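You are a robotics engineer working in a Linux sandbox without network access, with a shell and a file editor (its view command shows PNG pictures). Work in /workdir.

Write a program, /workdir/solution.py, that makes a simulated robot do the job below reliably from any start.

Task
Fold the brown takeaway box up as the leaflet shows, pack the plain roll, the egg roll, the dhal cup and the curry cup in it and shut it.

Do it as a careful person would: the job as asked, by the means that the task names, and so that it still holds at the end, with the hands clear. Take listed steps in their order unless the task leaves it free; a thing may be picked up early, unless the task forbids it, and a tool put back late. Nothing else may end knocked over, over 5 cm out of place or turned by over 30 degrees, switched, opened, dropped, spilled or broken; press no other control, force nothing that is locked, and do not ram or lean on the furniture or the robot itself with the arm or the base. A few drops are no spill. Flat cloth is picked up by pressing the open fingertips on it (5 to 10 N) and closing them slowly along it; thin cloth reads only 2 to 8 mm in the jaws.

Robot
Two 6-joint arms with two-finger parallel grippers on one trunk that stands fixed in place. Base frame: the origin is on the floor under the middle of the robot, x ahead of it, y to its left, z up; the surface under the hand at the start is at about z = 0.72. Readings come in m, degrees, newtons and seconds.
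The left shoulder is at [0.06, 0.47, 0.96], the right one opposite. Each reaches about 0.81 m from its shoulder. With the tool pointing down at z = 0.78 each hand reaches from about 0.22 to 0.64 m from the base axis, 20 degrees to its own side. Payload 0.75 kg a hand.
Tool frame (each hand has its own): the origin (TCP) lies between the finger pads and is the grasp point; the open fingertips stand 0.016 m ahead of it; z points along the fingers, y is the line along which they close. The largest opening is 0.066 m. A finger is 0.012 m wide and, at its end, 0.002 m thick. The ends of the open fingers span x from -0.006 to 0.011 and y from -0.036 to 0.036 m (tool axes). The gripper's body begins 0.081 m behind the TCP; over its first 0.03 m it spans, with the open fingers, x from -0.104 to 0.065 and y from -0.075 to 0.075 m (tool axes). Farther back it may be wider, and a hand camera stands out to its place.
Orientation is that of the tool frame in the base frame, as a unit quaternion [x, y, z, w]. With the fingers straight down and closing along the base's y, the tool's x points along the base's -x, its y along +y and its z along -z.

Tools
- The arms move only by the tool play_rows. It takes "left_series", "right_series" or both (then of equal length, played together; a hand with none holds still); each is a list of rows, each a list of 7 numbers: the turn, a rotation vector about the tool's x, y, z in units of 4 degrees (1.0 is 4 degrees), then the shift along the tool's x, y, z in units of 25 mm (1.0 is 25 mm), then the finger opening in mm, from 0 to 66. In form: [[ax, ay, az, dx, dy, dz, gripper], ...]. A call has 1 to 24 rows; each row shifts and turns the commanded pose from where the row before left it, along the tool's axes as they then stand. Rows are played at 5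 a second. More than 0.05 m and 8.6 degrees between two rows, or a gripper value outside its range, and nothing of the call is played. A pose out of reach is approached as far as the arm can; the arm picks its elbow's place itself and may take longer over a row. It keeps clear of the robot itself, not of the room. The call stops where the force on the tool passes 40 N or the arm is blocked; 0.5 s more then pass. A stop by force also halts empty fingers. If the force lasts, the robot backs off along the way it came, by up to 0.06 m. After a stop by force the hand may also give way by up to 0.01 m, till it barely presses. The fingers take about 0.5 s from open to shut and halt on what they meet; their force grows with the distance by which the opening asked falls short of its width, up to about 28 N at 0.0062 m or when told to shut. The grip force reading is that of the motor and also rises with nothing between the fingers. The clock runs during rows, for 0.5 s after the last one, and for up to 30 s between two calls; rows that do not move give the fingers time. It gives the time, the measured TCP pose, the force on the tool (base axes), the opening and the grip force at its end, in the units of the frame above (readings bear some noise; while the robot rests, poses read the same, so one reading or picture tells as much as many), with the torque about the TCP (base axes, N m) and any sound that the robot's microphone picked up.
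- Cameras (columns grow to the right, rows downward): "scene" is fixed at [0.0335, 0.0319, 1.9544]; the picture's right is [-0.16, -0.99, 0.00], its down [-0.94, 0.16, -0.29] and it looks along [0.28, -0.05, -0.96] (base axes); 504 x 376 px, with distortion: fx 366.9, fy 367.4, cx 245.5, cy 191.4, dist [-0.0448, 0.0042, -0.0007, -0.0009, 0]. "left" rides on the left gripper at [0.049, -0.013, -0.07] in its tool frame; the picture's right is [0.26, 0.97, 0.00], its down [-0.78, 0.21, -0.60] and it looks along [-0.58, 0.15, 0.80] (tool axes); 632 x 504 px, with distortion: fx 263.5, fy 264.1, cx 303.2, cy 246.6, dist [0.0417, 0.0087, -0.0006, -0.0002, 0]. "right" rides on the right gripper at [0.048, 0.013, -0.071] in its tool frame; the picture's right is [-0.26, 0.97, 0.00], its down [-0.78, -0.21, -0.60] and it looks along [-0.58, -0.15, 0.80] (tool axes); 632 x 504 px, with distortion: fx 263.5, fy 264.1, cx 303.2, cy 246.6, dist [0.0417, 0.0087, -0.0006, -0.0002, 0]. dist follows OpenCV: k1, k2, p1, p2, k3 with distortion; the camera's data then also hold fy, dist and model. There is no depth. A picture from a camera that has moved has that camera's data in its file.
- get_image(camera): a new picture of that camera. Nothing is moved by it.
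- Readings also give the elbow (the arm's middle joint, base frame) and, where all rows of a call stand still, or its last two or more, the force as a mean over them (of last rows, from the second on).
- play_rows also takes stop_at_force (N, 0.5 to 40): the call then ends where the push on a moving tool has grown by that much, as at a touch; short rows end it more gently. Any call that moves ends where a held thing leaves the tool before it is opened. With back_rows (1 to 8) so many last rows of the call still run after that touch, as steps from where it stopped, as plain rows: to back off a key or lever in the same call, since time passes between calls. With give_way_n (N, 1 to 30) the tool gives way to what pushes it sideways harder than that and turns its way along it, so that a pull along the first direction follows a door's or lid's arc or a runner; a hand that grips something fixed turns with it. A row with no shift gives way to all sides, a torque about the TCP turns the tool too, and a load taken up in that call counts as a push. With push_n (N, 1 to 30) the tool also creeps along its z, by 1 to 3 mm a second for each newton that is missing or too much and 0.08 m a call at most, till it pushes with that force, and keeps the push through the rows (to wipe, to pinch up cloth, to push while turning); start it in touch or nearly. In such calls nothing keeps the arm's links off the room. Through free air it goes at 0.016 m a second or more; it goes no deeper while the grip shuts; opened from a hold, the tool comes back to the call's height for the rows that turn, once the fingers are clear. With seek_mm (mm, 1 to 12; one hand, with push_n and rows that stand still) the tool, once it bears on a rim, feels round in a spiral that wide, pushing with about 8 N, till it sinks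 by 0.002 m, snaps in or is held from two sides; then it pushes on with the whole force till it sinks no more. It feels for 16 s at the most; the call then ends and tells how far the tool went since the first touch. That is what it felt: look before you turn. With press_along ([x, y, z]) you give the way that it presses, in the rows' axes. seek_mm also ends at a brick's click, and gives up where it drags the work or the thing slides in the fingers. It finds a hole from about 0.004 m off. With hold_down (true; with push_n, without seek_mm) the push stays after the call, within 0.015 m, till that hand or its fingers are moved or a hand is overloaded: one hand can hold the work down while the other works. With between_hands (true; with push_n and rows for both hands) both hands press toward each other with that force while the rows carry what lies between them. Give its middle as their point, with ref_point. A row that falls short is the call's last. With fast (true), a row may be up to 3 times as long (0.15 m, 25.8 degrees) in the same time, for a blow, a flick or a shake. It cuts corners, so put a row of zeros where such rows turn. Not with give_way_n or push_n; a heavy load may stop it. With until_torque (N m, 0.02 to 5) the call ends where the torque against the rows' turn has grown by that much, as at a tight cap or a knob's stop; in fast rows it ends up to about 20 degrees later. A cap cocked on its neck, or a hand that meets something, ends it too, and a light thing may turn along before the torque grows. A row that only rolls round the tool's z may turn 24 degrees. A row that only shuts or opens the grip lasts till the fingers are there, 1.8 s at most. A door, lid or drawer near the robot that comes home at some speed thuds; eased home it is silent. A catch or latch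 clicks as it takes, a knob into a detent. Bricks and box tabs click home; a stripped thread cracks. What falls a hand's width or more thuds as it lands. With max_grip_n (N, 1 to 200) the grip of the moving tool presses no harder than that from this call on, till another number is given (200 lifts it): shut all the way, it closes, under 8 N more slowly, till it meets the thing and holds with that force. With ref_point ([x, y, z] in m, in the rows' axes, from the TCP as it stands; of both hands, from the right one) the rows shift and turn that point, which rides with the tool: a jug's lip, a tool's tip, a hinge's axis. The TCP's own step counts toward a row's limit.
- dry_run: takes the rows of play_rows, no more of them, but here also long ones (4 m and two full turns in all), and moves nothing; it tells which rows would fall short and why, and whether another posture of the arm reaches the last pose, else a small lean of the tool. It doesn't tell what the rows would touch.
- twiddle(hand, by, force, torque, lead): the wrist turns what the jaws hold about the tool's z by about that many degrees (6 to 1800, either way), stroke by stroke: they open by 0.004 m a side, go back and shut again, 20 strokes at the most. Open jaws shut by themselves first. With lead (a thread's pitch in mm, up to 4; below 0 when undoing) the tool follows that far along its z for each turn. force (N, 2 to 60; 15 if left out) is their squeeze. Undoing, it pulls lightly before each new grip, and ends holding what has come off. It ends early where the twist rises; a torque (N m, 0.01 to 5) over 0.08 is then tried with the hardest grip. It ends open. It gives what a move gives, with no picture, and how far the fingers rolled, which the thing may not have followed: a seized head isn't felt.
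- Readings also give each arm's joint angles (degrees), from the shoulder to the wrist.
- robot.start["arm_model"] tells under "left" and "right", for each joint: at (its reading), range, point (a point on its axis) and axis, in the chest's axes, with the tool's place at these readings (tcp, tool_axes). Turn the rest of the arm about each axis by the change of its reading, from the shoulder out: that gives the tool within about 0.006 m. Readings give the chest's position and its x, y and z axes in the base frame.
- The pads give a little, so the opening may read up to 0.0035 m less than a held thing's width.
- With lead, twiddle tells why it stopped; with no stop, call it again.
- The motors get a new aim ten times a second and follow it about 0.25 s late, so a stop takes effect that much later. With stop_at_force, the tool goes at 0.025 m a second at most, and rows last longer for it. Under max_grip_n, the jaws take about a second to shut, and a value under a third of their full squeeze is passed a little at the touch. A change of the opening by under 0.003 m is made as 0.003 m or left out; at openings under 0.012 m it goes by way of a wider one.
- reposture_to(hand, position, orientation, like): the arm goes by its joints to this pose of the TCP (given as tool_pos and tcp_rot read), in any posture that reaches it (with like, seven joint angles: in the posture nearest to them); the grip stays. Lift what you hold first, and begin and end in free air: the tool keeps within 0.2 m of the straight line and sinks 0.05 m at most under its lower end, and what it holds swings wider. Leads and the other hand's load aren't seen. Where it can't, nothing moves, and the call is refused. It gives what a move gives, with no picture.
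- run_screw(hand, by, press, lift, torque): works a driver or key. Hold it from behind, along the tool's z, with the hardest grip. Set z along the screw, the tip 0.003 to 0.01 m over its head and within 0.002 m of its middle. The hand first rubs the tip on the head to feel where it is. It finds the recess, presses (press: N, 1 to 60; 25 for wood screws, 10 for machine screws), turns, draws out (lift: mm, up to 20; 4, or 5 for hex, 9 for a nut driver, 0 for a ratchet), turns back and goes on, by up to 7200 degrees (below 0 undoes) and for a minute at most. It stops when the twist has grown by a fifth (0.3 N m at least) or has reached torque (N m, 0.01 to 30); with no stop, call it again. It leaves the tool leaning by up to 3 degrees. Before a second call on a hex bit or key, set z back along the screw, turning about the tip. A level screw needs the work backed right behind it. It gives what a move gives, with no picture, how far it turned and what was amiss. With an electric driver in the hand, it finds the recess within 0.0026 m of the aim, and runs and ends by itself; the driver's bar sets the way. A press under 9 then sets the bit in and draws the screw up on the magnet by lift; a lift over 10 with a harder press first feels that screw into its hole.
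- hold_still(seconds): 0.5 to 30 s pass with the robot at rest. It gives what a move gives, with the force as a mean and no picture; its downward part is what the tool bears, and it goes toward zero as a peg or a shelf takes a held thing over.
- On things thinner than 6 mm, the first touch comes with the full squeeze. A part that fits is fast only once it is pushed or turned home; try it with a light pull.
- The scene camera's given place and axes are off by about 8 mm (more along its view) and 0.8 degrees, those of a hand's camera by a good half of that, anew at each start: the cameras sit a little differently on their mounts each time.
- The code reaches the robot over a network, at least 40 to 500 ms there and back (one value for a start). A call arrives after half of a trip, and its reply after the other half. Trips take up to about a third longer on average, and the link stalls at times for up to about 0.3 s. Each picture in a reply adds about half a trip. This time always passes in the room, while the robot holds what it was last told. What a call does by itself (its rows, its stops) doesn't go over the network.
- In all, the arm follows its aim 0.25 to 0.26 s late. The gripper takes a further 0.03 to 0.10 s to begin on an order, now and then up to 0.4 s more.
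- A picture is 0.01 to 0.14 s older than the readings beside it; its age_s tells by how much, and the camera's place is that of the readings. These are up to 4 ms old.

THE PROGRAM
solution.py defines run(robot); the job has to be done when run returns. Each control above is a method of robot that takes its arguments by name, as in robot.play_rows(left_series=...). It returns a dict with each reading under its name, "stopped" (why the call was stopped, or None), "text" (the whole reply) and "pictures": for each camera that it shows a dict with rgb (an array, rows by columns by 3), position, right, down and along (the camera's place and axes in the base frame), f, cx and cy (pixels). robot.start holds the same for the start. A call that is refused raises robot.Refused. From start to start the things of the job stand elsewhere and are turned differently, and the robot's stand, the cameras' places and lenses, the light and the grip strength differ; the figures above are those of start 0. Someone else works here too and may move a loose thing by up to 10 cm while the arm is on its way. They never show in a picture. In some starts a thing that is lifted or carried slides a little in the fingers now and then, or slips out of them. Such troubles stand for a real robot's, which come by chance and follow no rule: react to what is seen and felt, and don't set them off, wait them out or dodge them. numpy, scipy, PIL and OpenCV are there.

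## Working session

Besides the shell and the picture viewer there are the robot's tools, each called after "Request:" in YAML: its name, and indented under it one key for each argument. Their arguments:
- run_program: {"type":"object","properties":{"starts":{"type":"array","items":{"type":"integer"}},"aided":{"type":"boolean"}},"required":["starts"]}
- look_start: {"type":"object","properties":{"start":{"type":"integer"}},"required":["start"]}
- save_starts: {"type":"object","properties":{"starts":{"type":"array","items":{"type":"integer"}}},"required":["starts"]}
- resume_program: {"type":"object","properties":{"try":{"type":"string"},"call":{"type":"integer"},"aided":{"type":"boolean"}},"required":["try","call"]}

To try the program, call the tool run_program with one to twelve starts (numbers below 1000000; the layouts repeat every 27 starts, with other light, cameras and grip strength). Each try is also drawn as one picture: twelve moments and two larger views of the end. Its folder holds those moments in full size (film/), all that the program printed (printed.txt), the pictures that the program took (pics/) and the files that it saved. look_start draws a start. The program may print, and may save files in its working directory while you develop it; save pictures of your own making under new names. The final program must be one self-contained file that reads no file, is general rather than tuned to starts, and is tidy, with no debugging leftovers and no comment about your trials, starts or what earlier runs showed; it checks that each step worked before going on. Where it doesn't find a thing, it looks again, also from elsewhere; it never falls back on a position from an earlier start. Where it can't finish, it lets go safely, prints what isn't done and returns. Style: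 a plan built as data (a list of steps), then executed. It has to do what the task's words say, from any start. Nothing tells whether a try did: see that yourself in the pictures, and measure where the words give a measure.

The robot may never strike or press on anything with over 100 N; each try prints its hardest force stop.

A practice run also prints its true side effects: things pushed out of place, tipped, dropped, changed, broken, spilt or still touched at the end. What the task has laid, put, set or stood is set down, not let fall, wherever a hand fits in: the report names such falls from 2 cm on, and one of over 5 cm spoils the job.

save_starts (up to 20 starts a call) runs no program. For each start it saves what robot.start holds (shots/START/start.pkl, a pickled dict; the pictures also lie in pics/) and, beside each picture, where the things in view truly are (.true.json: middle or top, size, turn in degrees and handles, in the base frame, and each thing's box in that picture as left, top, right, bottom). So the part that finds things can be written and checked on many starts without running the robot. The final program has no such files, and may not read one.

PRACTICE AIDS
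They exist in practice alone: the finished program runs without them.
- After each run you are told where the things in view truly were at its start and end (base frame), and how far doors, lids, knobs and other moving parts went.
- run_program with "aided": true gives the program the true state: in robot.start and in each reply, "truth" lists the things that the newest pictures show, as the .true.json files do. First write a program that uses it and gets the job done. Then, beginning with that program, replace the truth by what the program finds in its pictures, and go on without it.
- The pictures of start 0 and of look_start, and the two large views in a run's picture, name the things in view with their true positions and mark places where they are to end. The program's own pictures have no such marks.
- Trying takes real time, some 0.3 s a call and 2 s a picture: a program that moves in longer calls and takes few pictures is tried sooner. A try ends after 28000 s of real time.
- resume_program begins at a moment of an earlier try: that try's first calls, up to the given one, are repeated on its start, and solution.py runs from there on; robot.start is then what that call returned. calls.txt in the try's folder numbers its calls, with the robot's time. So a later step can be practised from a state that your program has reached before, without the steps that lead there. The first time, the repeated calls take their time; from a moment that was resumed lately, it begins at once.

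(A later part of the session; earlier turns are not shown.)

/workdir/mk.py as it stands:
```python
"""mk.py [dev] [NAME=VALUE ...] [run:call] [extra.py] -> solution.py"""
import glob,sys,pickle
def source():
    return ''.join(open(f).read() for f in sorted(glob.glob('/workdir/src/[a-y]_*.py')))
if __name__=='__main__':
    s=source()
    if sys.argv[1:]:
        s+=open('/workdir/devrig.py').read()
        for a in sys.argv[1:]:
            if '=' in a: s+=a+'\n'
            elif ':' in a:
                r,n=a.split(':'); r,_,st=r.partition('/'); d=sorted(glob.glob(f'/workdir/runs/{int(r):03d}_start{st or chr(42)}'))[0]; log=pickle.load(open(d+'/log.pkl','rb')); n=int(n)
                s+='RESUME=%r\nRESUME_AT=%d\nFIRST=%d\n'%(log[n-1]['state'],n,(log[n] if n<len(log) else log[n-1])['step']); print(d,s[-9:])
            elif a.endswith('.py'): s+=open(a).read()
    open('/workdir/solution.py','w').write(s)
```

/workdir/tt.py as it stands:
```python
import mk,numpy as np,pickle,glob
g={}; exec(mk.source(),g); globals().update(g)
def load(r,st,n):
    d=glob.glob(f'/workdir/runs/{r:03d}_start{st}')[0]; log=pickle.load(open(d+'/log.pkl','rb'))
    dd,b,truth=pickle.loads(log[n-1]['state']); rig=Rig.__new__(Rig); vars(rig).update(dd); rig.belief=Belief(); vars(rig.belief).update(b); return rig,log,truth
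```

```bash
cd /workdir; cat dev.py; cat ov.py; cat sm.py
```

```text
import json, cv2, numpy as np, pickle
from scipy.spatial.transform import Rotation as Rot
np.set_printoptions(precision=4, suppress=True, linewidth=170)
def loadpic(path):
    d=json.load(open(path.replace('.png','.json')))
    d={k:(np.array(v,float) if isinstance(v,list) else v) for k,v in d.items()}
    d['rgb']=cv2.imread(path)[:,:,::-1].copy()
    return d
def camT(p):
    T=np.eye(4); R=np.c_[p['right'],p['down'],p['along']]
    u,_,vt=np.linalg.svd(R); T[:3,:3]=u@vt; T[:3,3]=p['position']; return T
def Kof(p): return np.array([[p['f'],0,p['cx']],[0,p['fy'],p['cy']],[0,0,1.]])
def proj(p,P,T=None):
    T=camT(p) if T is None else T
    Q=(np.asarray(P,float)-T[:3,3])@T[:3,:3]
    x,y=Q[...,0]/Q[...,2],Q[...,1]/Q[...,2]; k1,k2,p1,p2,k3=p['dist']; r2=x*x+y*y
    s=1+k1*r2+k2*r2*r2
    return np.stack([p['f']*(x*s+2*p1*x*y+p2*(r2+2*x*x))+p['cx'],p['fy']*(y*s+p1*(r2+2*y*y)+2*p2*x*y)+p['cy']],-1)
def truth(i):
    th={}
    for c in ['scene','left','right']:
        for t in json.load(open(f'/workdir/shots/{i}/pics/000_{c}.true.json'))['things']: th[t['name']]=t
    return th
def boxT(i):
    b=truth(i)['brown takeaway box']; T=np.eye(4); T[:3,:3]=Rot.from_euler('z',b['yaw'],degrees=True).as_matrix(); T[:3,3]=[*b['centre'][:2],0.72]; return T
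import mk; exec(mk.source())
def pic_of(path): return Picture(loadpic(path))
def start(i): return pickle.load(open(f'/workdir/shots/{i}/start.pkl','rb'))
"""ov.py cols scale run/start:call[:fit][t] ... : refit logged looks and draw the outline (green matched, red not); t = with true angles"""
import sys,copy
from tt import *
import tt
def refit(spec):
    a=spec.rstrip('t').split(':'); r,st=map(int,a[0].split('/')); n=int(a[1]); k=int(a[2]) if len(a)>2 else 0
    rig,log,tr=load(r,st,n); e=log[n-1]; before,moved,reach=e['fits'][k]; w=Belief(); vars(w).update(copy.deepcopy(before)); p=Picture(e['pic']); c=e['cam']
    if c!='scene': p.hide(finger_mask(p,w.mounts[c],rig.width(c)))
    true={k:tr.get('brown takeaway box '+k,{}).get('now',np.nan) for k in CREASES}
    if spec.endswith('t'):
        for k,v in true.items():
            if v==v: w.expect(k,v,2)
        moved={}
    for k in moved:
        if 'side' in k and len(moved)>1: w.expect(k,w.angles()[k],7)
    got=[]; f=Sight.fit
    def fit(s,*a):
        m=f(s,*a)
        if a[0][-1]==3: got.append((m,s))
        return m
    Sight.fit=fit; w.see_box(c,p,e['q'],reach,0); Sight.fit=f
    m,s=max(got,key=lambda x:x[0]); return p,s,m,true,c
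if __name__=='__main__':
    cols,sc=int(sys.argv[1]),float(sys.argv[2]); ims=[]
    for spec in sys.argv[3:]:
        p,s,m,true,c=refit(spec); o=s.outline(s.x,EDGE_PANEL>=0); im=cv2.resize(np.clip(p.rgb,0,255).astype(np.uint8)[:,:,::-1],None,fx=sc,fy=sc,interpolation=cv2.INTER_CUBIC)
        ev=o.evidence(np.arange(-2,2.1,.5)).max(axis=1)
        for at,v,fl in zip(o.at,ev,o.fluted): cv2.circle(im,tuple(((at+.5)*sc).astype(int)),2,((255,255,0) if fl else (0,255,0)) if v>.4 else ((255,0,255) if fl else (0,0,255)),-1)
        if c!='scene': im=cv2.rotate(im,cv2.ROTATE_180)
        A=s.belief.angles(s.x); print(spec,'m%.2f'%m,len(ev),*['%s=%.0f(%.0f)'%(k,A[k],v) for k,v in true.items() if abs(A[k]-v)>3]); cv2.putText(im,spec,(3,14),0,.5,(0,255,255),1); ims.append(im)
    h=max(i.shape[0] for i in ims); w=max(i.shape[1] for i in ims); M=np.zeros((-(-len(ims)//cols)*h,cols*w,3),np.uint8)
    for k,i in enumerate(ims): M[k//cols*h:k//cols*h+i.shape[0],k%cols*w:k%cols*w+i.shape[1]]=i
    cv2.imwrite('/workdir/v/a.png',M)
"""sm.py [runs...] : compact per-step summary; sm.py run step[-step] : details"""
import sys,glob,os,re
def finds(r):
    r,_,s=r.partition('/'); return sorted(glob.glob(f'/workdir/runs/{int(r):03d}_start{s or "*"}'),key=lambda d:int(d.split('start')[1]))
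def find(r): return finds(r)[0]
def lines(d): return open(d+'/out.txt').read().split('\n')
a=sys.argv[1:]
if len(a)>=2 and (a[1].startswith('s') or a[1].startswith('c')):
    d=find(a[0]); lo,_,hi=a[1][1:].partition('-'); lo=int(lo); hi=int(hi or lo); step=-1; n=0
    for l in lines(d):
        m=re.match(r'== (\d+)',l)
        if m: step=int(m.group(1))
        m=re.match(r'#(\d+)',l)
        if m: n=int(m.group(1))
        if lo<=(step if a[1][0]=='s' else n)<=hi and not(len(a)>2 and re.search(a[2],l)): print(re.sub(r'stopped in |; the commanded pose.*|\(left hand\)|<fold_flap|<fold_ear|<pack','',l)[:190])
else:
    for d in [d for r in a for d in finds(r)]:
        out=[]; L=lines(d)
        for l in L:
            m=re.match(r'== (\d+) .*#(\d+)',l)
            if m: out.append(f'{m.group(1)}@{m.group(2)}')
            elif l.startswith('== end') : out.append('\n   '+l[3:])
            elif 'BAD' in l: out.append('['+' '.join(l.split()[:5:2])+']')
            elif '>>' in l and 'left the tool' not in l and 'click' not in l: out.append('['+l.split()[0]+l[l.index('>>')+2:][:70]+']')
            elif l and not l.startswith('#'): out.append('\n   '+l[:200].replace('<run_path>.',''))
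        print(os.path.basename(d),' '.join(out))
```

```bash
cd /workdir && cat > mp.py <<'EOF'
"""mp.py RUN/START cols scale n... : montage of a clean run's own pictures (by file number; a-b = range)"""
import sys,glob,cv2,numpy as np,os
r,s=sys.argv[1].split('/'); d=f'/workdir/runs/{int(r):03d}_start{s}/pics'; cols=int(sys.argv[2]); sc=float(sys.argv[3])
fs=sorted(glob.glob(d+'/*.png'),key=lambda f:int(os.path.basename(f).split('_')[0])); num=lambda f:int(os.path.basename(f).split('_')[0]); pick=[]
for a in sys.argv[4:]:
    lo,_,hi=a.partition('-'); pick+=[f for f in fs if int(lo)<=num(f)<=int(hi or lo)]
ims=[]
for f in pick:
    im=cv2.imread(f)
    if 'scene' not in f: im=cv2.rotate(im,cv2.ROTATE_180)
    im=cv2.resize(im,None,fx=sc,fy=sc,interpolation=cv2.INTER_CUBIC if sc>1 else cv2.INTER_AREA); cv2.putText(im,os.path.basename(f)[:-4],(3,14),0,.5,(0,255,255),1); ims.append(im)
h=max(i.shape[0] for i in ims); w=max(i.shape[1] for i in ims); M=np.zeros((-(-len(ims)//cols)*h,cols*w,3),np.uint8)
for k,i in enumerate(ims): M[k//cols*h:k//cols*h+i.shape[0],k%cols*w:k%cols*w+i.shape[1]]=i
cv2.imwrite('/workdir/v/a.png',M)
EOF
python3 mp.py 80/59 3 0.8 6-20 25; cat runs/080_start59/pics/020_left.json; for s in 51 55 56 61; do ls runs/080_start$s/pics | grep png | tr '\n' ' ' | sed 's/.png//g; s/_left/l/g; s/_right/r/g; s/_scene/s/g' | tail -c 700; echo; done
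```

```text
{"position": [0.409, 0.3497, 1.0533], "right": [-0.247, 0.9689, 0.0134], "down": [0.7823, 0.1913, 0.5928], "along": [0.5718, 0.1569, -0.8052], "f": 263.5, "cx": 303.2, "cy": 246.6, "fy": 264.1, "dist": [0.0417, 0.0087, -0.0006, -0.0002, 0], "model": "radial", "age_s": 0.044}006s 010r 012r 015r 020l 023l 027l 030l 032s 034r 038l 041l 051l 062l 073l 083l 093l 102l 111l 113l 119l 122l 132l 134l 136l 146l 155l 164l 173l 183l 186l 192l 194l 196l 201l 205l 214l 218l 227l 230l 240l 242l 251l 254l 263l 265l 275l 277l 287l 289l 299l 301l 311l 313l 322l 324l 334l 336l 346l 348l 350l 352l 357l 359l 368l 370l 373l 378l 381l 388l 391l 395r 397r 421l 438l 440l 445l 447l 449l 454l 457l 466l 474l 482l 491l 499l 504l 509l 512l 520l 529l 537l 545l 554l 556l 564l 572l 581l 584l 589l 592l 602l 605r 608l 610l 616l 621l 623l 630l 635l 638l 644l 646l 653l 658l 662l 668l 673l 677l 682l 685l 687l 691r 703r 719r 725s 727l 730r 742r 758r 765s 767l 770r 782r 796r 802s 804l 807r 819r 833r 
000l 000r 000s 002l 005r 006s 010r 012r 015r 020l 023l 028l 031l 034s 036r 040l 043l 046l 048l 051l 055r 059l 070l 072l 075l 085l 087l 090l 099l 102l 104l 113l 116l 118l 127l 129l 132l 141l 143l 146l 155l 157l 159l 169l 171l 173l 182l 184l 186l 195l 198l 200l 209l 218l 220l 224s 226l 235l 237l 239l 248l 250l 252l 261l 269l 278l 287l 297l 299l 303s 305l 310s 312l 317s 319l 324s 326l 
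002l 005r 006s 010r 012r 015r 020l 023l 028l 031l 033s 035r 041l 051l 062l 073l 083l 093l 103l 105l 111l 115l 124l 134l 143l 153l 163l 166l 177l 180l 190l 192l 203l 205l 215l 217l 227l 229l 239l 241l 251l 253l 263l 266l 276l 279l 289l 291l 300l 303l 312l 314l 317l 319l 324l 326l 335l 337l 339l 344l 348l 355l 358l 360r 362r 386l 404l 408l 411l 413l 418l 420l 428l 431l 433l 441l 443l 445l 454l 456l 458l 466l 468l 471l 479l 481l 483l 488l 491l 500l 508l 516l 525l 533l 535l 544l 552l 560l 563l 569l 572l 581l 584r 589l 598l 601l 607l 612l 618r 627r 632l 638l 643l 646l 653l 658l 661l 668l 673l 676l 681l 685l 688r 700r 717r 723s 725l 728r 740r 756r 763s 765l 768r 780r 795r 802s 804l 807r 819r 835r 
000l 000r 000s 002l 005r 006s 009r 011r 014r 019l 022l 026l 029l 032s 034r 038l 041l 051l 062l 073l 083l 093l 095l 101l 105l 114l 124l 134l 144l 154l 157l 168l 171l 181l 183l 193l 195l 205l 207l 217l 219l 229l 232l 241l 243l 253l 256l 266l 270l 279l 281l 291l 293l 303l 305l 307l 309l 314l 317l 325l 328l 330l 335l 338l 345l 349l 351r 353r 377l 397l 401l 403l 405l 414l 416l 418l 426l 428l 430l 439l 447l 456l 464l 466l 471l 475l 483l 486l 489l 498l 501l 503l 511l 515l 517l 525l 528l 530l 539l 541l 546s 548l 553s 555l 560s 562l 
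```

View /workdir/v/a.png

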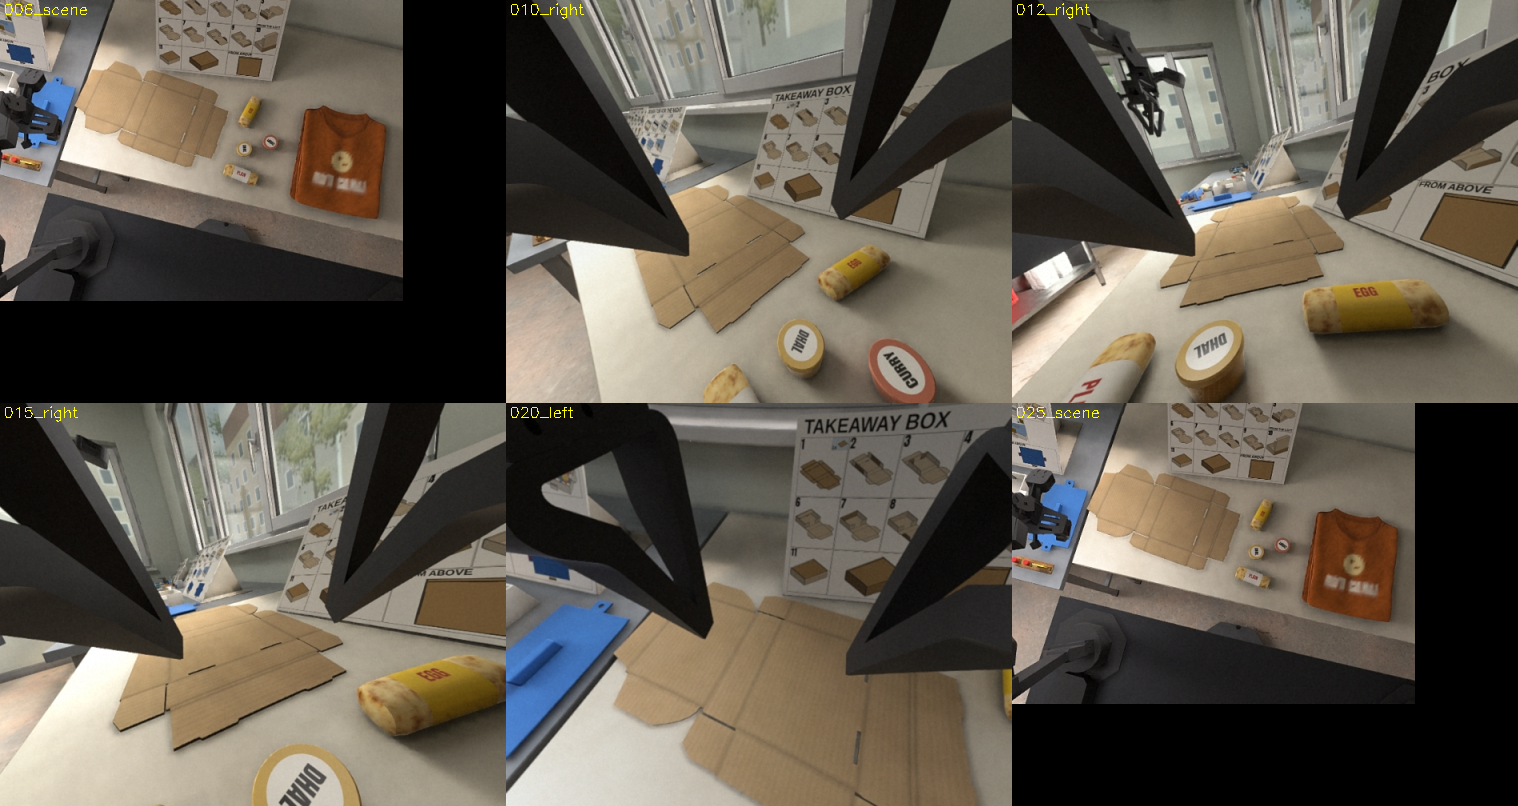

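```bash
cd /workdir && python3 mp.py 80/56 4 0.6 688-763
```

```text
(no output)
```

View /workdir/v/a.png

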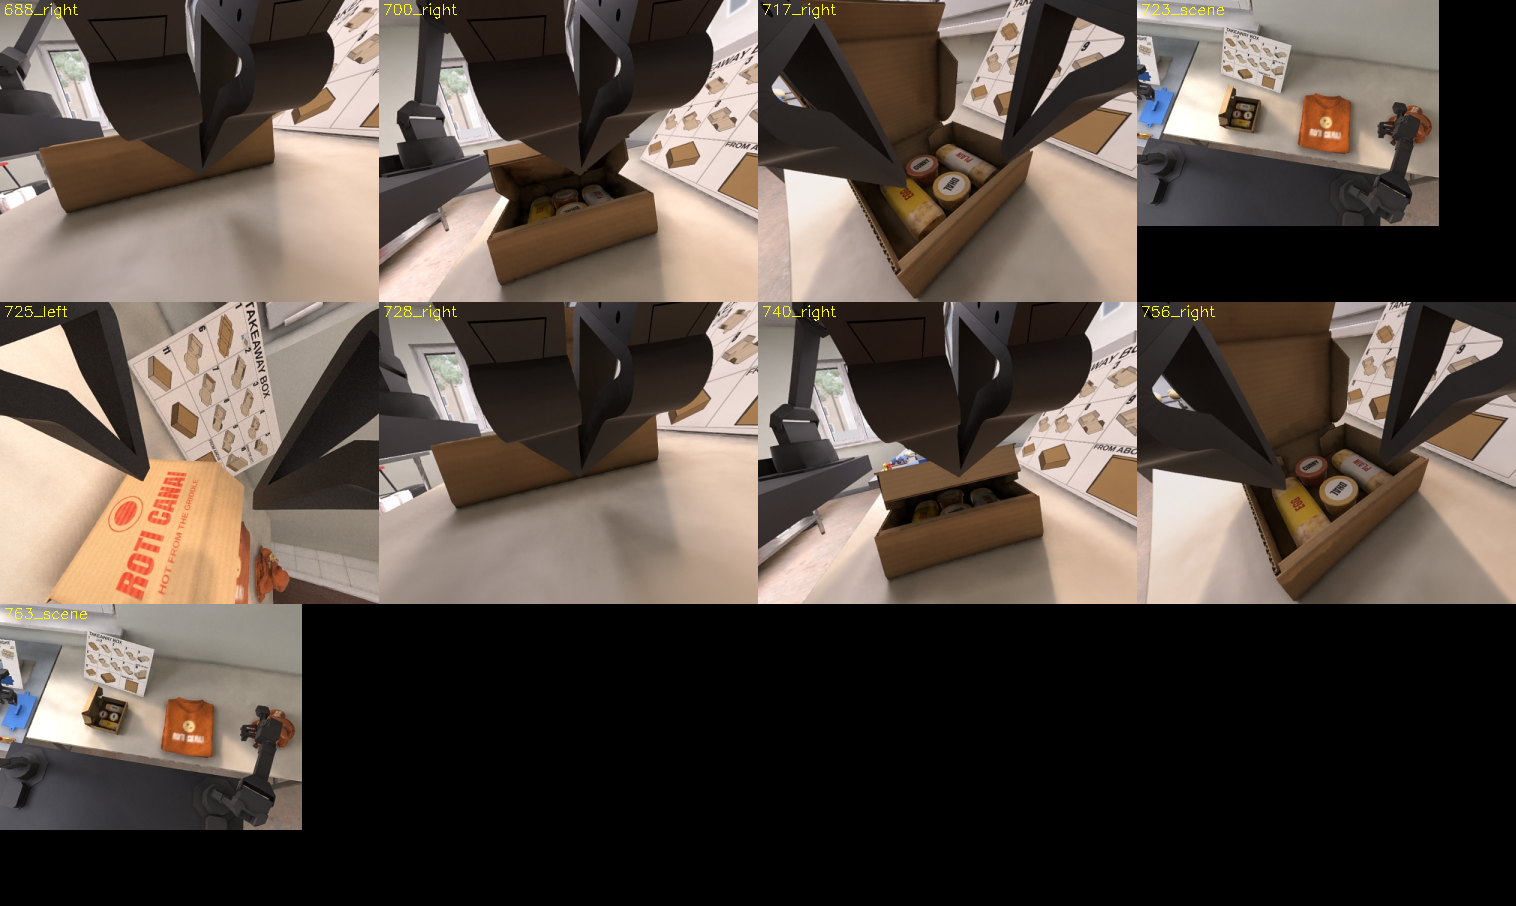

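```bash
cd /workdir && cp solution.py old/solution80.py && python3 mk.py dev TRIES=2
```

```text
(no output)
```

Request:
run_program:
  starts: [51,55,56,59,61,63,64,65,66,67,68,69]
  aided: true

```text
start 51: the program ran to its end; ended at 1707 s after 730 calls; force stops 1, the hardest at 46 N; side effects: none; picture: runs/081_start51/film.png
truly, at the start (base frame, m): brown takeaway box middle [0.436, 0.309, 0.721], turned -18.0 degrees; plain roll middle [0.583, 0.122, 0.733], turned -89.0 degrees; brown takeaway box inside top [0.436, 0.311, 0.723], turned -18.0 degrees; egg roll middle [0.538, 0.034, 0.733], turned -108.0 degrees; dhal cup middle [0.327, 0.014, 0.734], turned 168.0 degrees; curry cup middle [0.401, 0.029, 0.734], turned -173.0 degrees; brown takeaway box back wall middle [0.47, 0.412, 0.721], turned to -0.0 degrees (shut 90.0, open 0.0); brown takeaway box inner wall middle [0.383, 0.15, 0.721], turned to -0.0 degrees (shut 90.0, open 0.0); folded orange t-shirt middle [0.519, -0.222, 0.749], turned -89.0 degrees; brown takeaway box left back ear middle [0.353, 0.45, 0.721], turned to 0.0 degrees (shut 90.0, open 0.0); brown takeaway box left side middle [0.319, 0.348, 0.721], turned to 0.0 degrees (shut 90.0, open 0.0); brown takeaway box wall top middle [0.392, 0.178, 0.721], turned to -0.0 degrees (shut 90.0, open 0.0); folded orange t-shirt middle [0.526, -0.219, 0.729], turned -91.0 degrees; brown takeaway box right back ear middle [0.586, 0.372, 0.721], turned to 0.0 degrees (shut 90.0, open 0.0); brown takeaway box right side middle [0.553, 0.27, 0.721], turned to 0.0 degrees (shut 90.0, open 0.0); brown takeaway box lid middle [0.503, 0.51, 0.721], turned to 0.0 degrees (shut 90.0, open 0.0)
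truly, at the end (base frame, m): brown takeaway box middle [0.442, 0.162, 0.721], turned -2.0 degrees; plain roll middle [0.499, 0.145, 0.736], turned -1.0 degrees; brown takeaway box inside top [0.442, 0.164, 0.723], turned -2.0 degrees; egg roll middle [0.388, 0.149, 0.736], turned -2.0 degrees; dhal cup middle [0.442, 0.135, 0.737], turned 49.0 degrees; curry cup middle [0.445, 0.197, 0.737], turned -113.0 degrees; brown takeaway box wall top middle [0.439, 0.083, 0.775], turned to 83.0 degrees (shut 90.0, open 0.0); brown takeaway box left front ear middle [0.372, 0.086, 0.748], turned to 89.6 degrees (shut 90.0, open 0.0); brown takeaway box inner wall middle [0.439, 0.087, 0.749], turned to 96.2 degrees (shut 90.0, open 0.0); brown takeaway box front wall middle [0.439, 0.08, 0.748], turned to 89.5 degrees (shut 90.0, open 0.0); brown takeaway box left side middle [0.345, 0.166, 0.748], turned to 89.7 degrees (shut 90.0, open 0.0); brown takeaway box left lid wing middle [0.355, 0.246, 0.836], turned to 93.7 degrees (shut 90.0, open 0.0); brown takeaway box lid flap middle [0.445, 0.232, 0.927], turned to 36.6 degrees (shut 90.0, open 0.0); brown takeaway box lid middle [0.446, 0.263, 0.837], turned to 51.9 degrees (shut 90.0, open 0.0); brown takeaway box right side middle [0.539, 0.158, 0.748], turned to 89.3 degrees (shut 90.0, open 0.0); brown takeaway box left back ear middle [0.378, 0.244, 0.748], turned to 86.9 degrees (shut 90.0, open 0.0)
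truly, parts that move: brown takeaway box back wall turns from 90 (shut) to 0 (open) degrees: -0 at the start, -2 to 90.5 on the way, 86.7 at the end; brown takeaway box inner wall turns from 90 (shut) to 0 (open) degrees: -0 at the start, -0 to 108.5 on the way, 96.2 at the end; brown takeaway box left back ear turns from 90 (shut) to 0 (open) degrees: 0 at the start, -11.6 to 143.7 on the way, 86.9 at the end; brown takeaway box left side turns from 90 (shut) to 0 (open) degrees: 0 at the start, 0 to 140.6 on the way, 89.7 at the end; brown takeaway box wall top turns from 90 (shut) to 0 (open) degrees: -0 at the start, -0 to 98.3 on the way, 83 at the end; brown takeaway box right back ear turns from 90 (shut) to 0 (open) degrees: 0 at the start, -3.7 to 152.6 on the way, 89.5 at the end; brown takeaway box right side turns from 90 (shut) to 0 (open) degrees: 0 at the start, 0 to 136.4 on the way, 89.3 at the end; brown takeaway box lid turns from 90 (shut) to 0 (open) degrees: 0 at the start, -0.8 to 90.2 on the way, 51.9 at the end

start 55: the program ran to its end; ended at 1714 s after 693 calls; force stops 0; side effects: none; picture: runs/081_start55/film.png
truly, at the start (base frame, m): brown takeaway box middle [0.39, 0.238, 0.721], turned 34.0 degrees; plain roll middle [0.454, -0.042, 0.733], turned -96.0 degrees; brown takeaway box inside top [0.389, 0.239, 0.723], turned 34.0 degrees; egg roll middle [0.567, -0.149, 0.733], turned -89.0 degrees; dhal cup middle [0.319, -0.037, 0.734], turned -106.0 degrees; curry cup middle [0.285, -0.127, 0.734], turned -118.0 degrees; brown takeaway box back wall middle [0.33, 0.328, 0.721], turned to -0.0 degrees (shut 90.0, open 0.0); brown takeaway box front wall middle [0.45, 0.148, 0.721], turned to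 -0.0 degrees (shut 90.0, open 0.0); brown takeaway box right side middle [0.493, 0.306, 0.721], turned to -0.0 degrees (shut 90.0, open 0.0); brown takeaway box left side middle [0.288, 0.17, 0.721], turned to 0.0 degrees (shut 90.0, open 0.0); brown takeaway box wall top middle [0.467, 0.123, 0.721], turned to -0.0 degrees (shut 90.0, open 0.0); brown takeaway box right back ear middle [0.433, 0.396, 0.721], turned to 0.0 degrees (shut 90.0, open 0.0); brown takeaway box left back ear middle [0.228, 0.259, 0.721], turned to 0.0 degrees (shut 90.0, open 0.0); brown takeaway box right front ear middle [0.552, 0.217, 0.721], turned to -0.0 degrees (shut 90.0, open 0.0); brown takeaway box left front ear middle [0.348, 0.08, 0.721], turned to -0.0 degrees (shut 90.0, open 0.0); brown takeaway box inner wall middle [0.483, 0.099, 0.721], turned to -0.0 degrees (shut 90.0, open 0.0)
truly, at the end (base frame, m): blue tub lid middle [0.395, 0.668, 0.736], turned 2.0 degrees; yellow day tag middle [0.202, 0.643, 0.748], turned -90.0 degrees; peg holder middle [0.202, 0.685, 0.729], turned -90.0 degrees; folded orange t-shirt middle [0.469, -0.372, 0.749], turned -89.0 degrees; folded orange t-shirt middle [0.476, -0.369, 0.729], turned -91.0 degrees; brown takeaway box back wall middle [0.416, 0.236, 0.748], turned to 87.8 degrees (shut 90.0, open 0.0)
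truly, parts that move: brown takeaway box back wall turns from 90 (shut) to 0 (open) degrees: -0 at the start, -1.9 to 90.5 on the way, 87.8 at the end; brown takeaway box front wall turns from 90 (shut) to 0 (open) degrees: -0 at the start, -0 to 90.6 on the way, 89.5 at the end; brown takeaway box right side turns from 90 (shut) to 0 (open) degrees: -0 at the start, -0 to 141.5 on the way, 88.8 at the end; brown takeaway box left side turns from 90 (shut) to 0 (open) degrees: 0 at the start, 0 to 140.4 on the way, 89.7 at the end; brown takeaway box wall top turns from 90 (shut) to 0 (open) degrees: -0 at the start, -0 to 98.3 on the way, 82 at the end; brown takeaway box right back ear turns from 90 (shut) to 0 (open) degrees: 0 at the start, -14.7 to 150 on the way, 89.8 at the end; brown takeaway box left back ear turns from 90 (shut) to 0 (open) degrees: 0 at the start, -12 to 143.4 on the way, 89.8 at the end; brown takeaway box right front ear turns from 90 (shut) to 0 (open) degrees: -0 at the start, -14.7 to 145.8 on the way, 89.6 at the end

start 56: the program ran to its end; ended at 1688 s after 661 calls; force stops 0; side effects: none; picture: runs/081_start56/film.png
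truly, at the start (base frame, m): brown takeaway box middle [0.425, 0.294, 0.721], turned -15.0 degrees; plain roll middle [0.527, 0.008, 0.733], turned -86.0 degrees; brown takeaway box inside top [0.425, 0.296, 0.723], turned -15.0 degrees; egg roll middle [0.525, -0.091, 0.733], turned -77.0 degrees; dhal cup middle [0.389, -0.043, 0.734], turned -53.0 degrees; curry cup middle [0.303, -0.014, 0.734], turned 124.0 degrees; brown takeaway box front wall middle [0.397, 0.19, 0.721], turned to -0.0 degrees (shut 90.0, open 0.0); brown takeaway box wall top middle [0.389, 0.161, 0.721], turned to -0.0 degrees (shut 90.0, open 0.0); brown takeaway box left side middle [0.306, 0.326, 0.721], turned to 0.0 degrees (shut 90.0, open 0.0); brown takeaway box left front ear middle [0.278, 0.222, 0.721], turned to -0.0 degrees (shut 90.0, open 0.0); brown takeaway box inner wall middle [0.382, 0.133, 0.721], turned to -0.0 degrees (shut 90.0, open 0.0); brown takeaway box right side middle [0.544, 0.263, 0.721], turned to 0.0 degrees (shut 90.0, open 0.0); brown takeaway box back wall middle [0.453, 0.399, 0.721], turned to -0.0 degrees (shut 90.0, open 0.0); brown takeaway box right front ear middle [0.516, 0.159, 0.721], turned to -0.0 degrees (shut 90.0, open 0.0); brown takeaway box left back ear middle [0.334, 0.43, 0.721], turned to 0.0 degrees (shut 90.0, open 0.0); brown takeaway box right back ear middle [0.572, 0.367, 0.721], turned to 0.0 degrees (shut 90.0, open 0.0)
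truly, at the end (base frame, m): yellow day tag middle [0.202, 0.693, 0.748], turned -90.0 degrees; blue tub lid middle [0.395, 0.71, 0.736], turned 0.0 degrees; peg holder middle [0.202, 0.735, 0.729], turned -90.0 degrees; folded orange t-shirt middle [0.469, -0.322, 0.749], turned -89.0 degrees; folded orange t-shirt middle [0.476, -0.319, 0.729], turned -91.0 degrees; brown takeaway box back wall middle [0.418, 0.23, 0.748], turned to 87.9 degrees (shut 90.0, open 0.0)
truly, parts that move: brown takeaway box front wall turns from 90 (shut) to 0 (open) degrees: -0 at the start, -0 to 90.7 on the way, 89.5 at the end; brown takeaway box wall top turns from 90 (shut) to 0 (open) degrees: -0 at the start, -0 to 97.9 on the way, 81.4 at the end; brown takeaway box left side turns from 90 (shut) to 0 (open) degrees: 0 at the start, 0 to 139.4 on the way, 89.7 at the end; brown takeaway box left front ear turns from 90 (shut) to 0 (open) degrees: -0 at the start, -9.8 to 153.4 on the way, 89.6 at the end; brown takeaway box inner wall turns from 90 (shut) to 0 (open) degrees: -0 at the start, -0 to 108 on the way, 97.7 at the end; brown takeaway box right side turns from 90 (shut) to 0 (open) degrees: 0 at the start, 0 to 142.3 on the way, 89.7 at the end; brown takeaway box back wall turns from 90 (shut) to 0 (open) degrees: -0 at the start, -2 to 90.5 on the way, 87.9 at the end; brown takeaway box right front ear turns from 90 (shut) to 0 (open) degrees: -0 at the start, -17 to 148 on the way, 89.6 at the end

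start 59: the program ran to its end; ended at 66 s after 34 calls; force stops 0; side effects: none; picture: runs/081_start59/film.png
truly, at the start (base frame, m): brown takeaway box middle [0.526, 0.331, 0.721], turned -7.0 degrees; plain roll middle [0.381, 0.043, 0.733], turned 172.0 degrees; brown takeaway box inside top [0.526, 0.333, 0.723], turned -7.0 degrees; egg roll middle [0.604, 0.055, 0.733], turned -106.0 degrees; dhal cup middle [0.467, 0.05, 0.734], turned -167.0 degrees; curry cup middle [0.51, -0.032, 0.734], turned 65.0 degrees; brown takeaway box left side middle [0.404, 0.345, 0.721], turned to 0.0 degrees (shut 90.0, open 0.0); brown takeaway box left back ear middle [0.417, 0.452, 0.721], turned to 0.0 degrees (shut 90.0, open 0.0); brown takeaway box left front ear middle [0.391, 0.239, 0.721], turned to -0.0 degrees (shut 90.0, open 0.0); brown takeaway box back wall middle [0.539, 0.438, 0.721], turned to -0.0 degrees (shut 90.0, open 0.0); brown takeaway box front wall middle [0.513, 0.223, 0.721], turned to -0.0 degrees (shut 90.0, open 0.0); folded orange t-shirt middle [0.519, -0.272, 0.749], turned -89.0 degrees; brown takeaway box left lid wing middle [0.44, 0.557, 0.721], turned to 0.0 degrees (shut 90.0, open 0.0); brown takeaway box wall top middle [0.51, 0.194, 0.721], turned to -0.0 degrees (shut 90.0, open 0.0); brown takeaway box inner wall middle [0.506, 0.165, 0.721], turned to -0.0 degrees (shut 90.0, open 0.0); folded orange t-shirt middle [0.526, -0.269, 0.729], turned -91.0 degrees
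truly, at the end (base frame, m): brown takeaway box middle [0.526, 0.331, 0.721], turned -7.0 degrees; plain roll middle [0.381, 0.043, 0.733], turned 172.0 degrees; brown takeaway box inside top [0.526, 0.333, 0.723], turned -7.0 degrees; egg roll middle [0.604, 0.055, 0.733], turned -106.0 degrees; dhal cup middle [0.467, 0.05, 0.734], turned -167.0 degrees; curry cup middle [0.51, -0.032, 0.734], turned 65.0 degrees; brown takeaway box left side middle [0.404, 0.345, 0.721], turned to 0.0 degrees (shut 90.0, open 0.0); brown takeaway box left back ear middle [0.417, 0.452, 0.721], turned to 0.0 degrees (shut 90.0, open 0.0); brown takeaway box back wall middle [0.539, 0.438, 0.721], turned to -0.0 degrees (shut 90.0, open 0.0); brown takeaway box left front ear middle [0.391, 0.239, 0.721], turned to -0.0 degrees (shut 90.0, open 0.0); brown takeaway box front wall middle [0.513, 0.223, 0.721], turned to -0.0 degrees (shut 90.0, open 0.0); brown takeaway box wall top middle [0.51, 0.194, 0.721], turned to -0.0 degrees (shut 90.0, open 0.0); brown takeaway box left lid wing middle [0.44, 0.557, 0.721], turned to 0.0 degrees (shut 90.0, open 0.0); brown takeaway box right side middle [0.648, 0.316, 0.721], turned to 0.0 degrees (shut 90.0, open 0.0); brown takeaway box lid middle [0.551, 0.541, 0.721], turned to 0.0 degrees (shut 90.0, open 0.0); brown takeaway box inner wall middle [0.506, 0.165, 0.721], turned to -0.0 degrees (shut 90.0, open 0.0)
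truly, parts that move: brown takeaway box left side turns from 90 (shut) to 0 (open) degrees: 0 at the start, 0 to 0 on the way, 0 at the end; brown takeaway box left back ear turns from 90 (shut) to 0 (open) degrees: 0 at the start, 0 to 0 on the way, 0 at the end; brown takeaway box left front ear turns from 90 (shut) to 0 (open) degrees: -0 at the start, -0 to -0 on the way, -0 at the end; brown takeaway box back wall turns from 90 (shut) to 0 (open) degrees: -0 at the start, -0 to -0 on the way, -0 at the end; brown takeaway box front wall turns from 90 (shut) to 0 (open) degrees: -0 at the start, -0 to -0 on the way, -0 at the end; brown takeaway box left lid wing turns from 90 (shut) to 0 (open) degrees: 0 at the start, 0 to 0 on the way, 0 at the end; brown takeaway box wall top turns from 90 (shut) to 0 (open) degrees: -0 at the start, -0 to -0 on the way, -0 at the end; brown takeaway box inner wall turns from 90 (shut) to 0 (open) degrees: -0 at the start, -0 to -0 on the way, -0 at the end

start 61: the program ran to its end; ended at 1178 s after 506 calls; force stops 0; side effects: db lid was pushed out of place; picture: runs/081_start61/film.png
truly, at the start (base frame, m): brown takeaway box middle [0.409, 0.204, 0.721], turned 17.0 degrees; plain roll middle [0.56, -0.072, 0.733], turned -88.0 degrees; brown takeaway box inside top [0.408, 0.205, 0.723], turned 17.0 degrees; egg roll middle [0.506, -0.141, 0.733], turned 101.0 degrees; dhal cup middle [0.391, -0.068, 0.734], turned 39.0 degrees; curry cup middle [0.297, -0.099, 0.734], turned -3.0 degrees; brown takeaway box left side middle [0.291, 0.168, 0.721], turned to 0.0 degrees (shut 90.0, open 0.0); brown takeaway box inner wall middle [0.458, 0.043, 0.721], turned to -0.0 degrees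 (shut 90.0, open 0.0); brown takeaway box front wall middle [0.44, 0.1, 0.721], turned to -0.0 degrees (shut 90.0, open 0.0); brown takeaway box back wall middle [0.377, 0.307, 0.721], turned to -0.0 degrees (shut 90.0, open 0.0); brown takeaway box left front ear middle [0.322, 0.065, 0.721], turned to -0.0 degrees (shut 90.0, open 0.0); brown takeaway box wall top middle [0.449, 0.072, 0.721], turned to -0.0 degrees (shut 90.0, open 0.0); brown takeaway box left back ear middle [0.259, 0.27, 0.721], turned to 0.0 degrees (shut 90.0, open 0.0); brown takeaway box right side middle [0.526, 0.24, 0.721], turned to 0.0 degrees (shut 90.0, open 0.0); brown takeaway box right front ear middle [0.558, 0.137, 0.721], turned to -0.0 degrees (shut 90.0, open 0.0); brown takeaway box right back ear middle [0.495, 0.343, 0.721], turned to 0.0 degrees (shut 90.0, open 0.0)
truly, at the end (base frame, m): brown takeaway box middle [0.443, 0.337, 0.722], turned -1.0 degrees; plain roll middle [0.56, -0.072, 0.733], turned -88.0 degrees; brown takeaway box inside top [0.443, 0.339, 0.723], turned -1.0 degrees; egg roll middle [0.506, -0.141, 0.733], turned 101.0 degrees; dhal cup middle [0.391, -0.068, 0.734], turned 39.0 degrees; curry cup middle [0.297, -0.099, 0.734], turned -3.0 degrees; brown takeaway box lid flap middle [0.447, 0.647, 0.721], turned to -0.0 degrees (shut 90.0, open 0.0); blue tub lid middle [0.411, 0.722, 0.738], turned 1.0 degrees; brown takeaway box lid middle [0.446, 0.549, 0.721], turned to -0.0 degrees (shut 90.0, open 0.0); brown takeaway box right lid wing middle [0.535, 0.551, 0.742], turned to 96.7 degrees (shut 90.0, open 0.0); brown takeaway box left lid wing middle [0.356, 0.553, 0.742], turned to 96.8 degrees (shut 90.0, open 0.0); brown takeaway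 box back wall middle [0.445, 0.446, 0.722], turned to -0.0 degrees (shut 90.0, open 0.0); brown takeaway box right back ear middle [0.512, 0.415, 0.749], turned to 90.0 degrees (shut 90.0, open 0.0); brown takeaway box left back ear middle [0.376, 0.419, 0.749], turned to 85.0 degrees (shut 90.0, open 0.0); yellow day tag middle [0.202, 0.643, 0.748], turned -90.0 degrees; peg holder middle [0.202, 0.685, 0.729], turned -90.0 degrees
truly, parts that move: brown takeaway box left side turns from 90 (shut) to 0 (open) degrees: 0 at the start, 0 to 138.2 on the way, 88.8 at the end; brown takeaway box inner wall turns from 90 (shut) to 0 (open) degrees: -0 at the start, -0 to 108.3 on the way, 98.3 at the end; brown takeaway box front wall turns from 90 (shut) to 0 (open) degrees: -0 at the start, -0 to 90.6 on the way, 89.5 at the end; brown takeaway box back wall turns from 90 (shut) to 0 (open) degrees: -0 at the start, -2 to 2.7 on the way, -0 at the end; brown takeaway box left front ear turns from 90 (shut) to 0 (open) degrees: -0 at the start, -7.4 to 151.3 on the way, 89.6 at the end; brown takeaway box wall top turns from 90 (shut) to 0 (open) degrees: -0 at the start, -0 to 98.3 on the way, 80.8 at the end; brown takeaway box left back ear turns from 90 (shut) to 0 (open) degrees: 0 at the start, -7.4 to 144.1 on the way, 85 at the end; brown takeaway box right side turns from 90 (shut) to 0 (open) degrees: 0 at the start, 0 to 143.3 on the way, 88.8 at the end

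start 63: the program ran to its end; ended at 1807 s after 660 calls; force stops 0; side effects: none; picture: runs/081_start63/film.png
truly, at the start (base frame, m): brown takeaway box middle [0.443, 0.223, 0.721], turned 4.0 degrees; plain roll middle [0.566, -0.079, 0.733], turned -52.0 degrees; brown takeaway box inside top [0.443, 0.224, 0.723], turned 4.0 degrees; egg roll middle [0.443, -0.054, 0.733], turned -177.0 degrees; dhal cup middle [0.3, 0.035, 0.734], turned -22.0 degrees; curry cup middle [0.293, -0.087, 0.734], turned 95.0 degrees; brown takeaway box left side middle [0.32, 0.215, 0.721], turned to 0.0 degrees (shut 90.0, open 0.0); brown takeaway box left front ear middle [0.327, 0.108, 0.721], turned to -0.0 degrees (shut 90.0, open 0.0); brown takeaway box front wall middle [0.45, 0.115, 0.721], turned to -0.0 degrees (shut 90.0, open 0.0); brown takeaway box left back ear middle [0.314, 0.322, 0.721], turned to 0.0 degrees (shut 90.0, open 0.0); brown takeaway box wall top middle [0.452, 0.085, 0.721], turned to -0.0 degrees (shut 90.0, open 0.0); brown takeaway box back wall middle [0.436, 0.331, 0.721], turned to -0.0 degrees (shut 90.0, open 0.0); brown takeaway box inner wall middle [0.453, 0.055, 0.721], turned to -0.0 degrees (shut 90.0, open 0.0); brown takeaway box right side middle [0.566, 0.23, 0.721], turned to 0.0 degrees (shut 90.0, open 0.0); brown takeaway box right front ear middle [0.573, 0.123, 0.721], turned to -0.0 degrees (shut 90.0, open 0.0); brown takeaway box left lid wing middle [0.318, 0.43, 0.721], turned to 0.0 degrees (shut 90.0, open 0.0)
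truly, at the end (base frame, m): brown takeaway box middle [0.417, 0.276, 0.721], turned 1.0 degrees; plain roll middle [0.476, 0.073, 0.733], turned -59.0 degrees; brown takeaway box inside top [0.417, 0.278, 0.723], turned 1.0 degrees; egg roll middle [0.443, -0.054, 0.733], turned -177.0 degrees; dhal cup middle [0.299, 0.032, 0.734], turned -22.0 degrees; curry cup middle [0.293, -0.087, 0.734], turned 95.0 degrees; brown takeaway box right side middle [0.514, 0.278, 0.748], turned to 88.9 degrees (shut 90.0, open 0.0); leaflet middle [0.765, 0.223, 0.841], turned -87.0 degrees; brown takeaway box right back ear middle [0.484, 0.355, 0.749], turned to 90.8 degrees (shut 90.0, open 0.0); brown takeaway box wall top middle [0.418, 0.198, 0.775], turned to 82.4 degrees (shut 90.0, open 0.0); brown takeaway box right lid wing middle [0.504, 0.458, 0.813], turned to 96.3 degrees (shut 90.0, open 0.0); brown takeaway box inner wall middle [0.418, 0.201, 0.749], turned to 96.8 degrees (shut 90.0, open 0.0); brown takeaway box front wall middle [0.418, 0.194, 0.748], turned to 89.5 degrees (shut 90.0, open 0.0); brown takeaway box back wall middle [0.416, 0.38, 0.737], turned to 34.5 degrees (shut 90.0, open 0.0); brown takeaway box lid middle [0.414, 0.465, 0.794], turned to -0.5 degrees (shut 90.0, open 0.0); brown takeaway box left back ear middle [0.348, 0.356, 0.749], turned to 84.2 degrees (shut 90.0, open 0.0)
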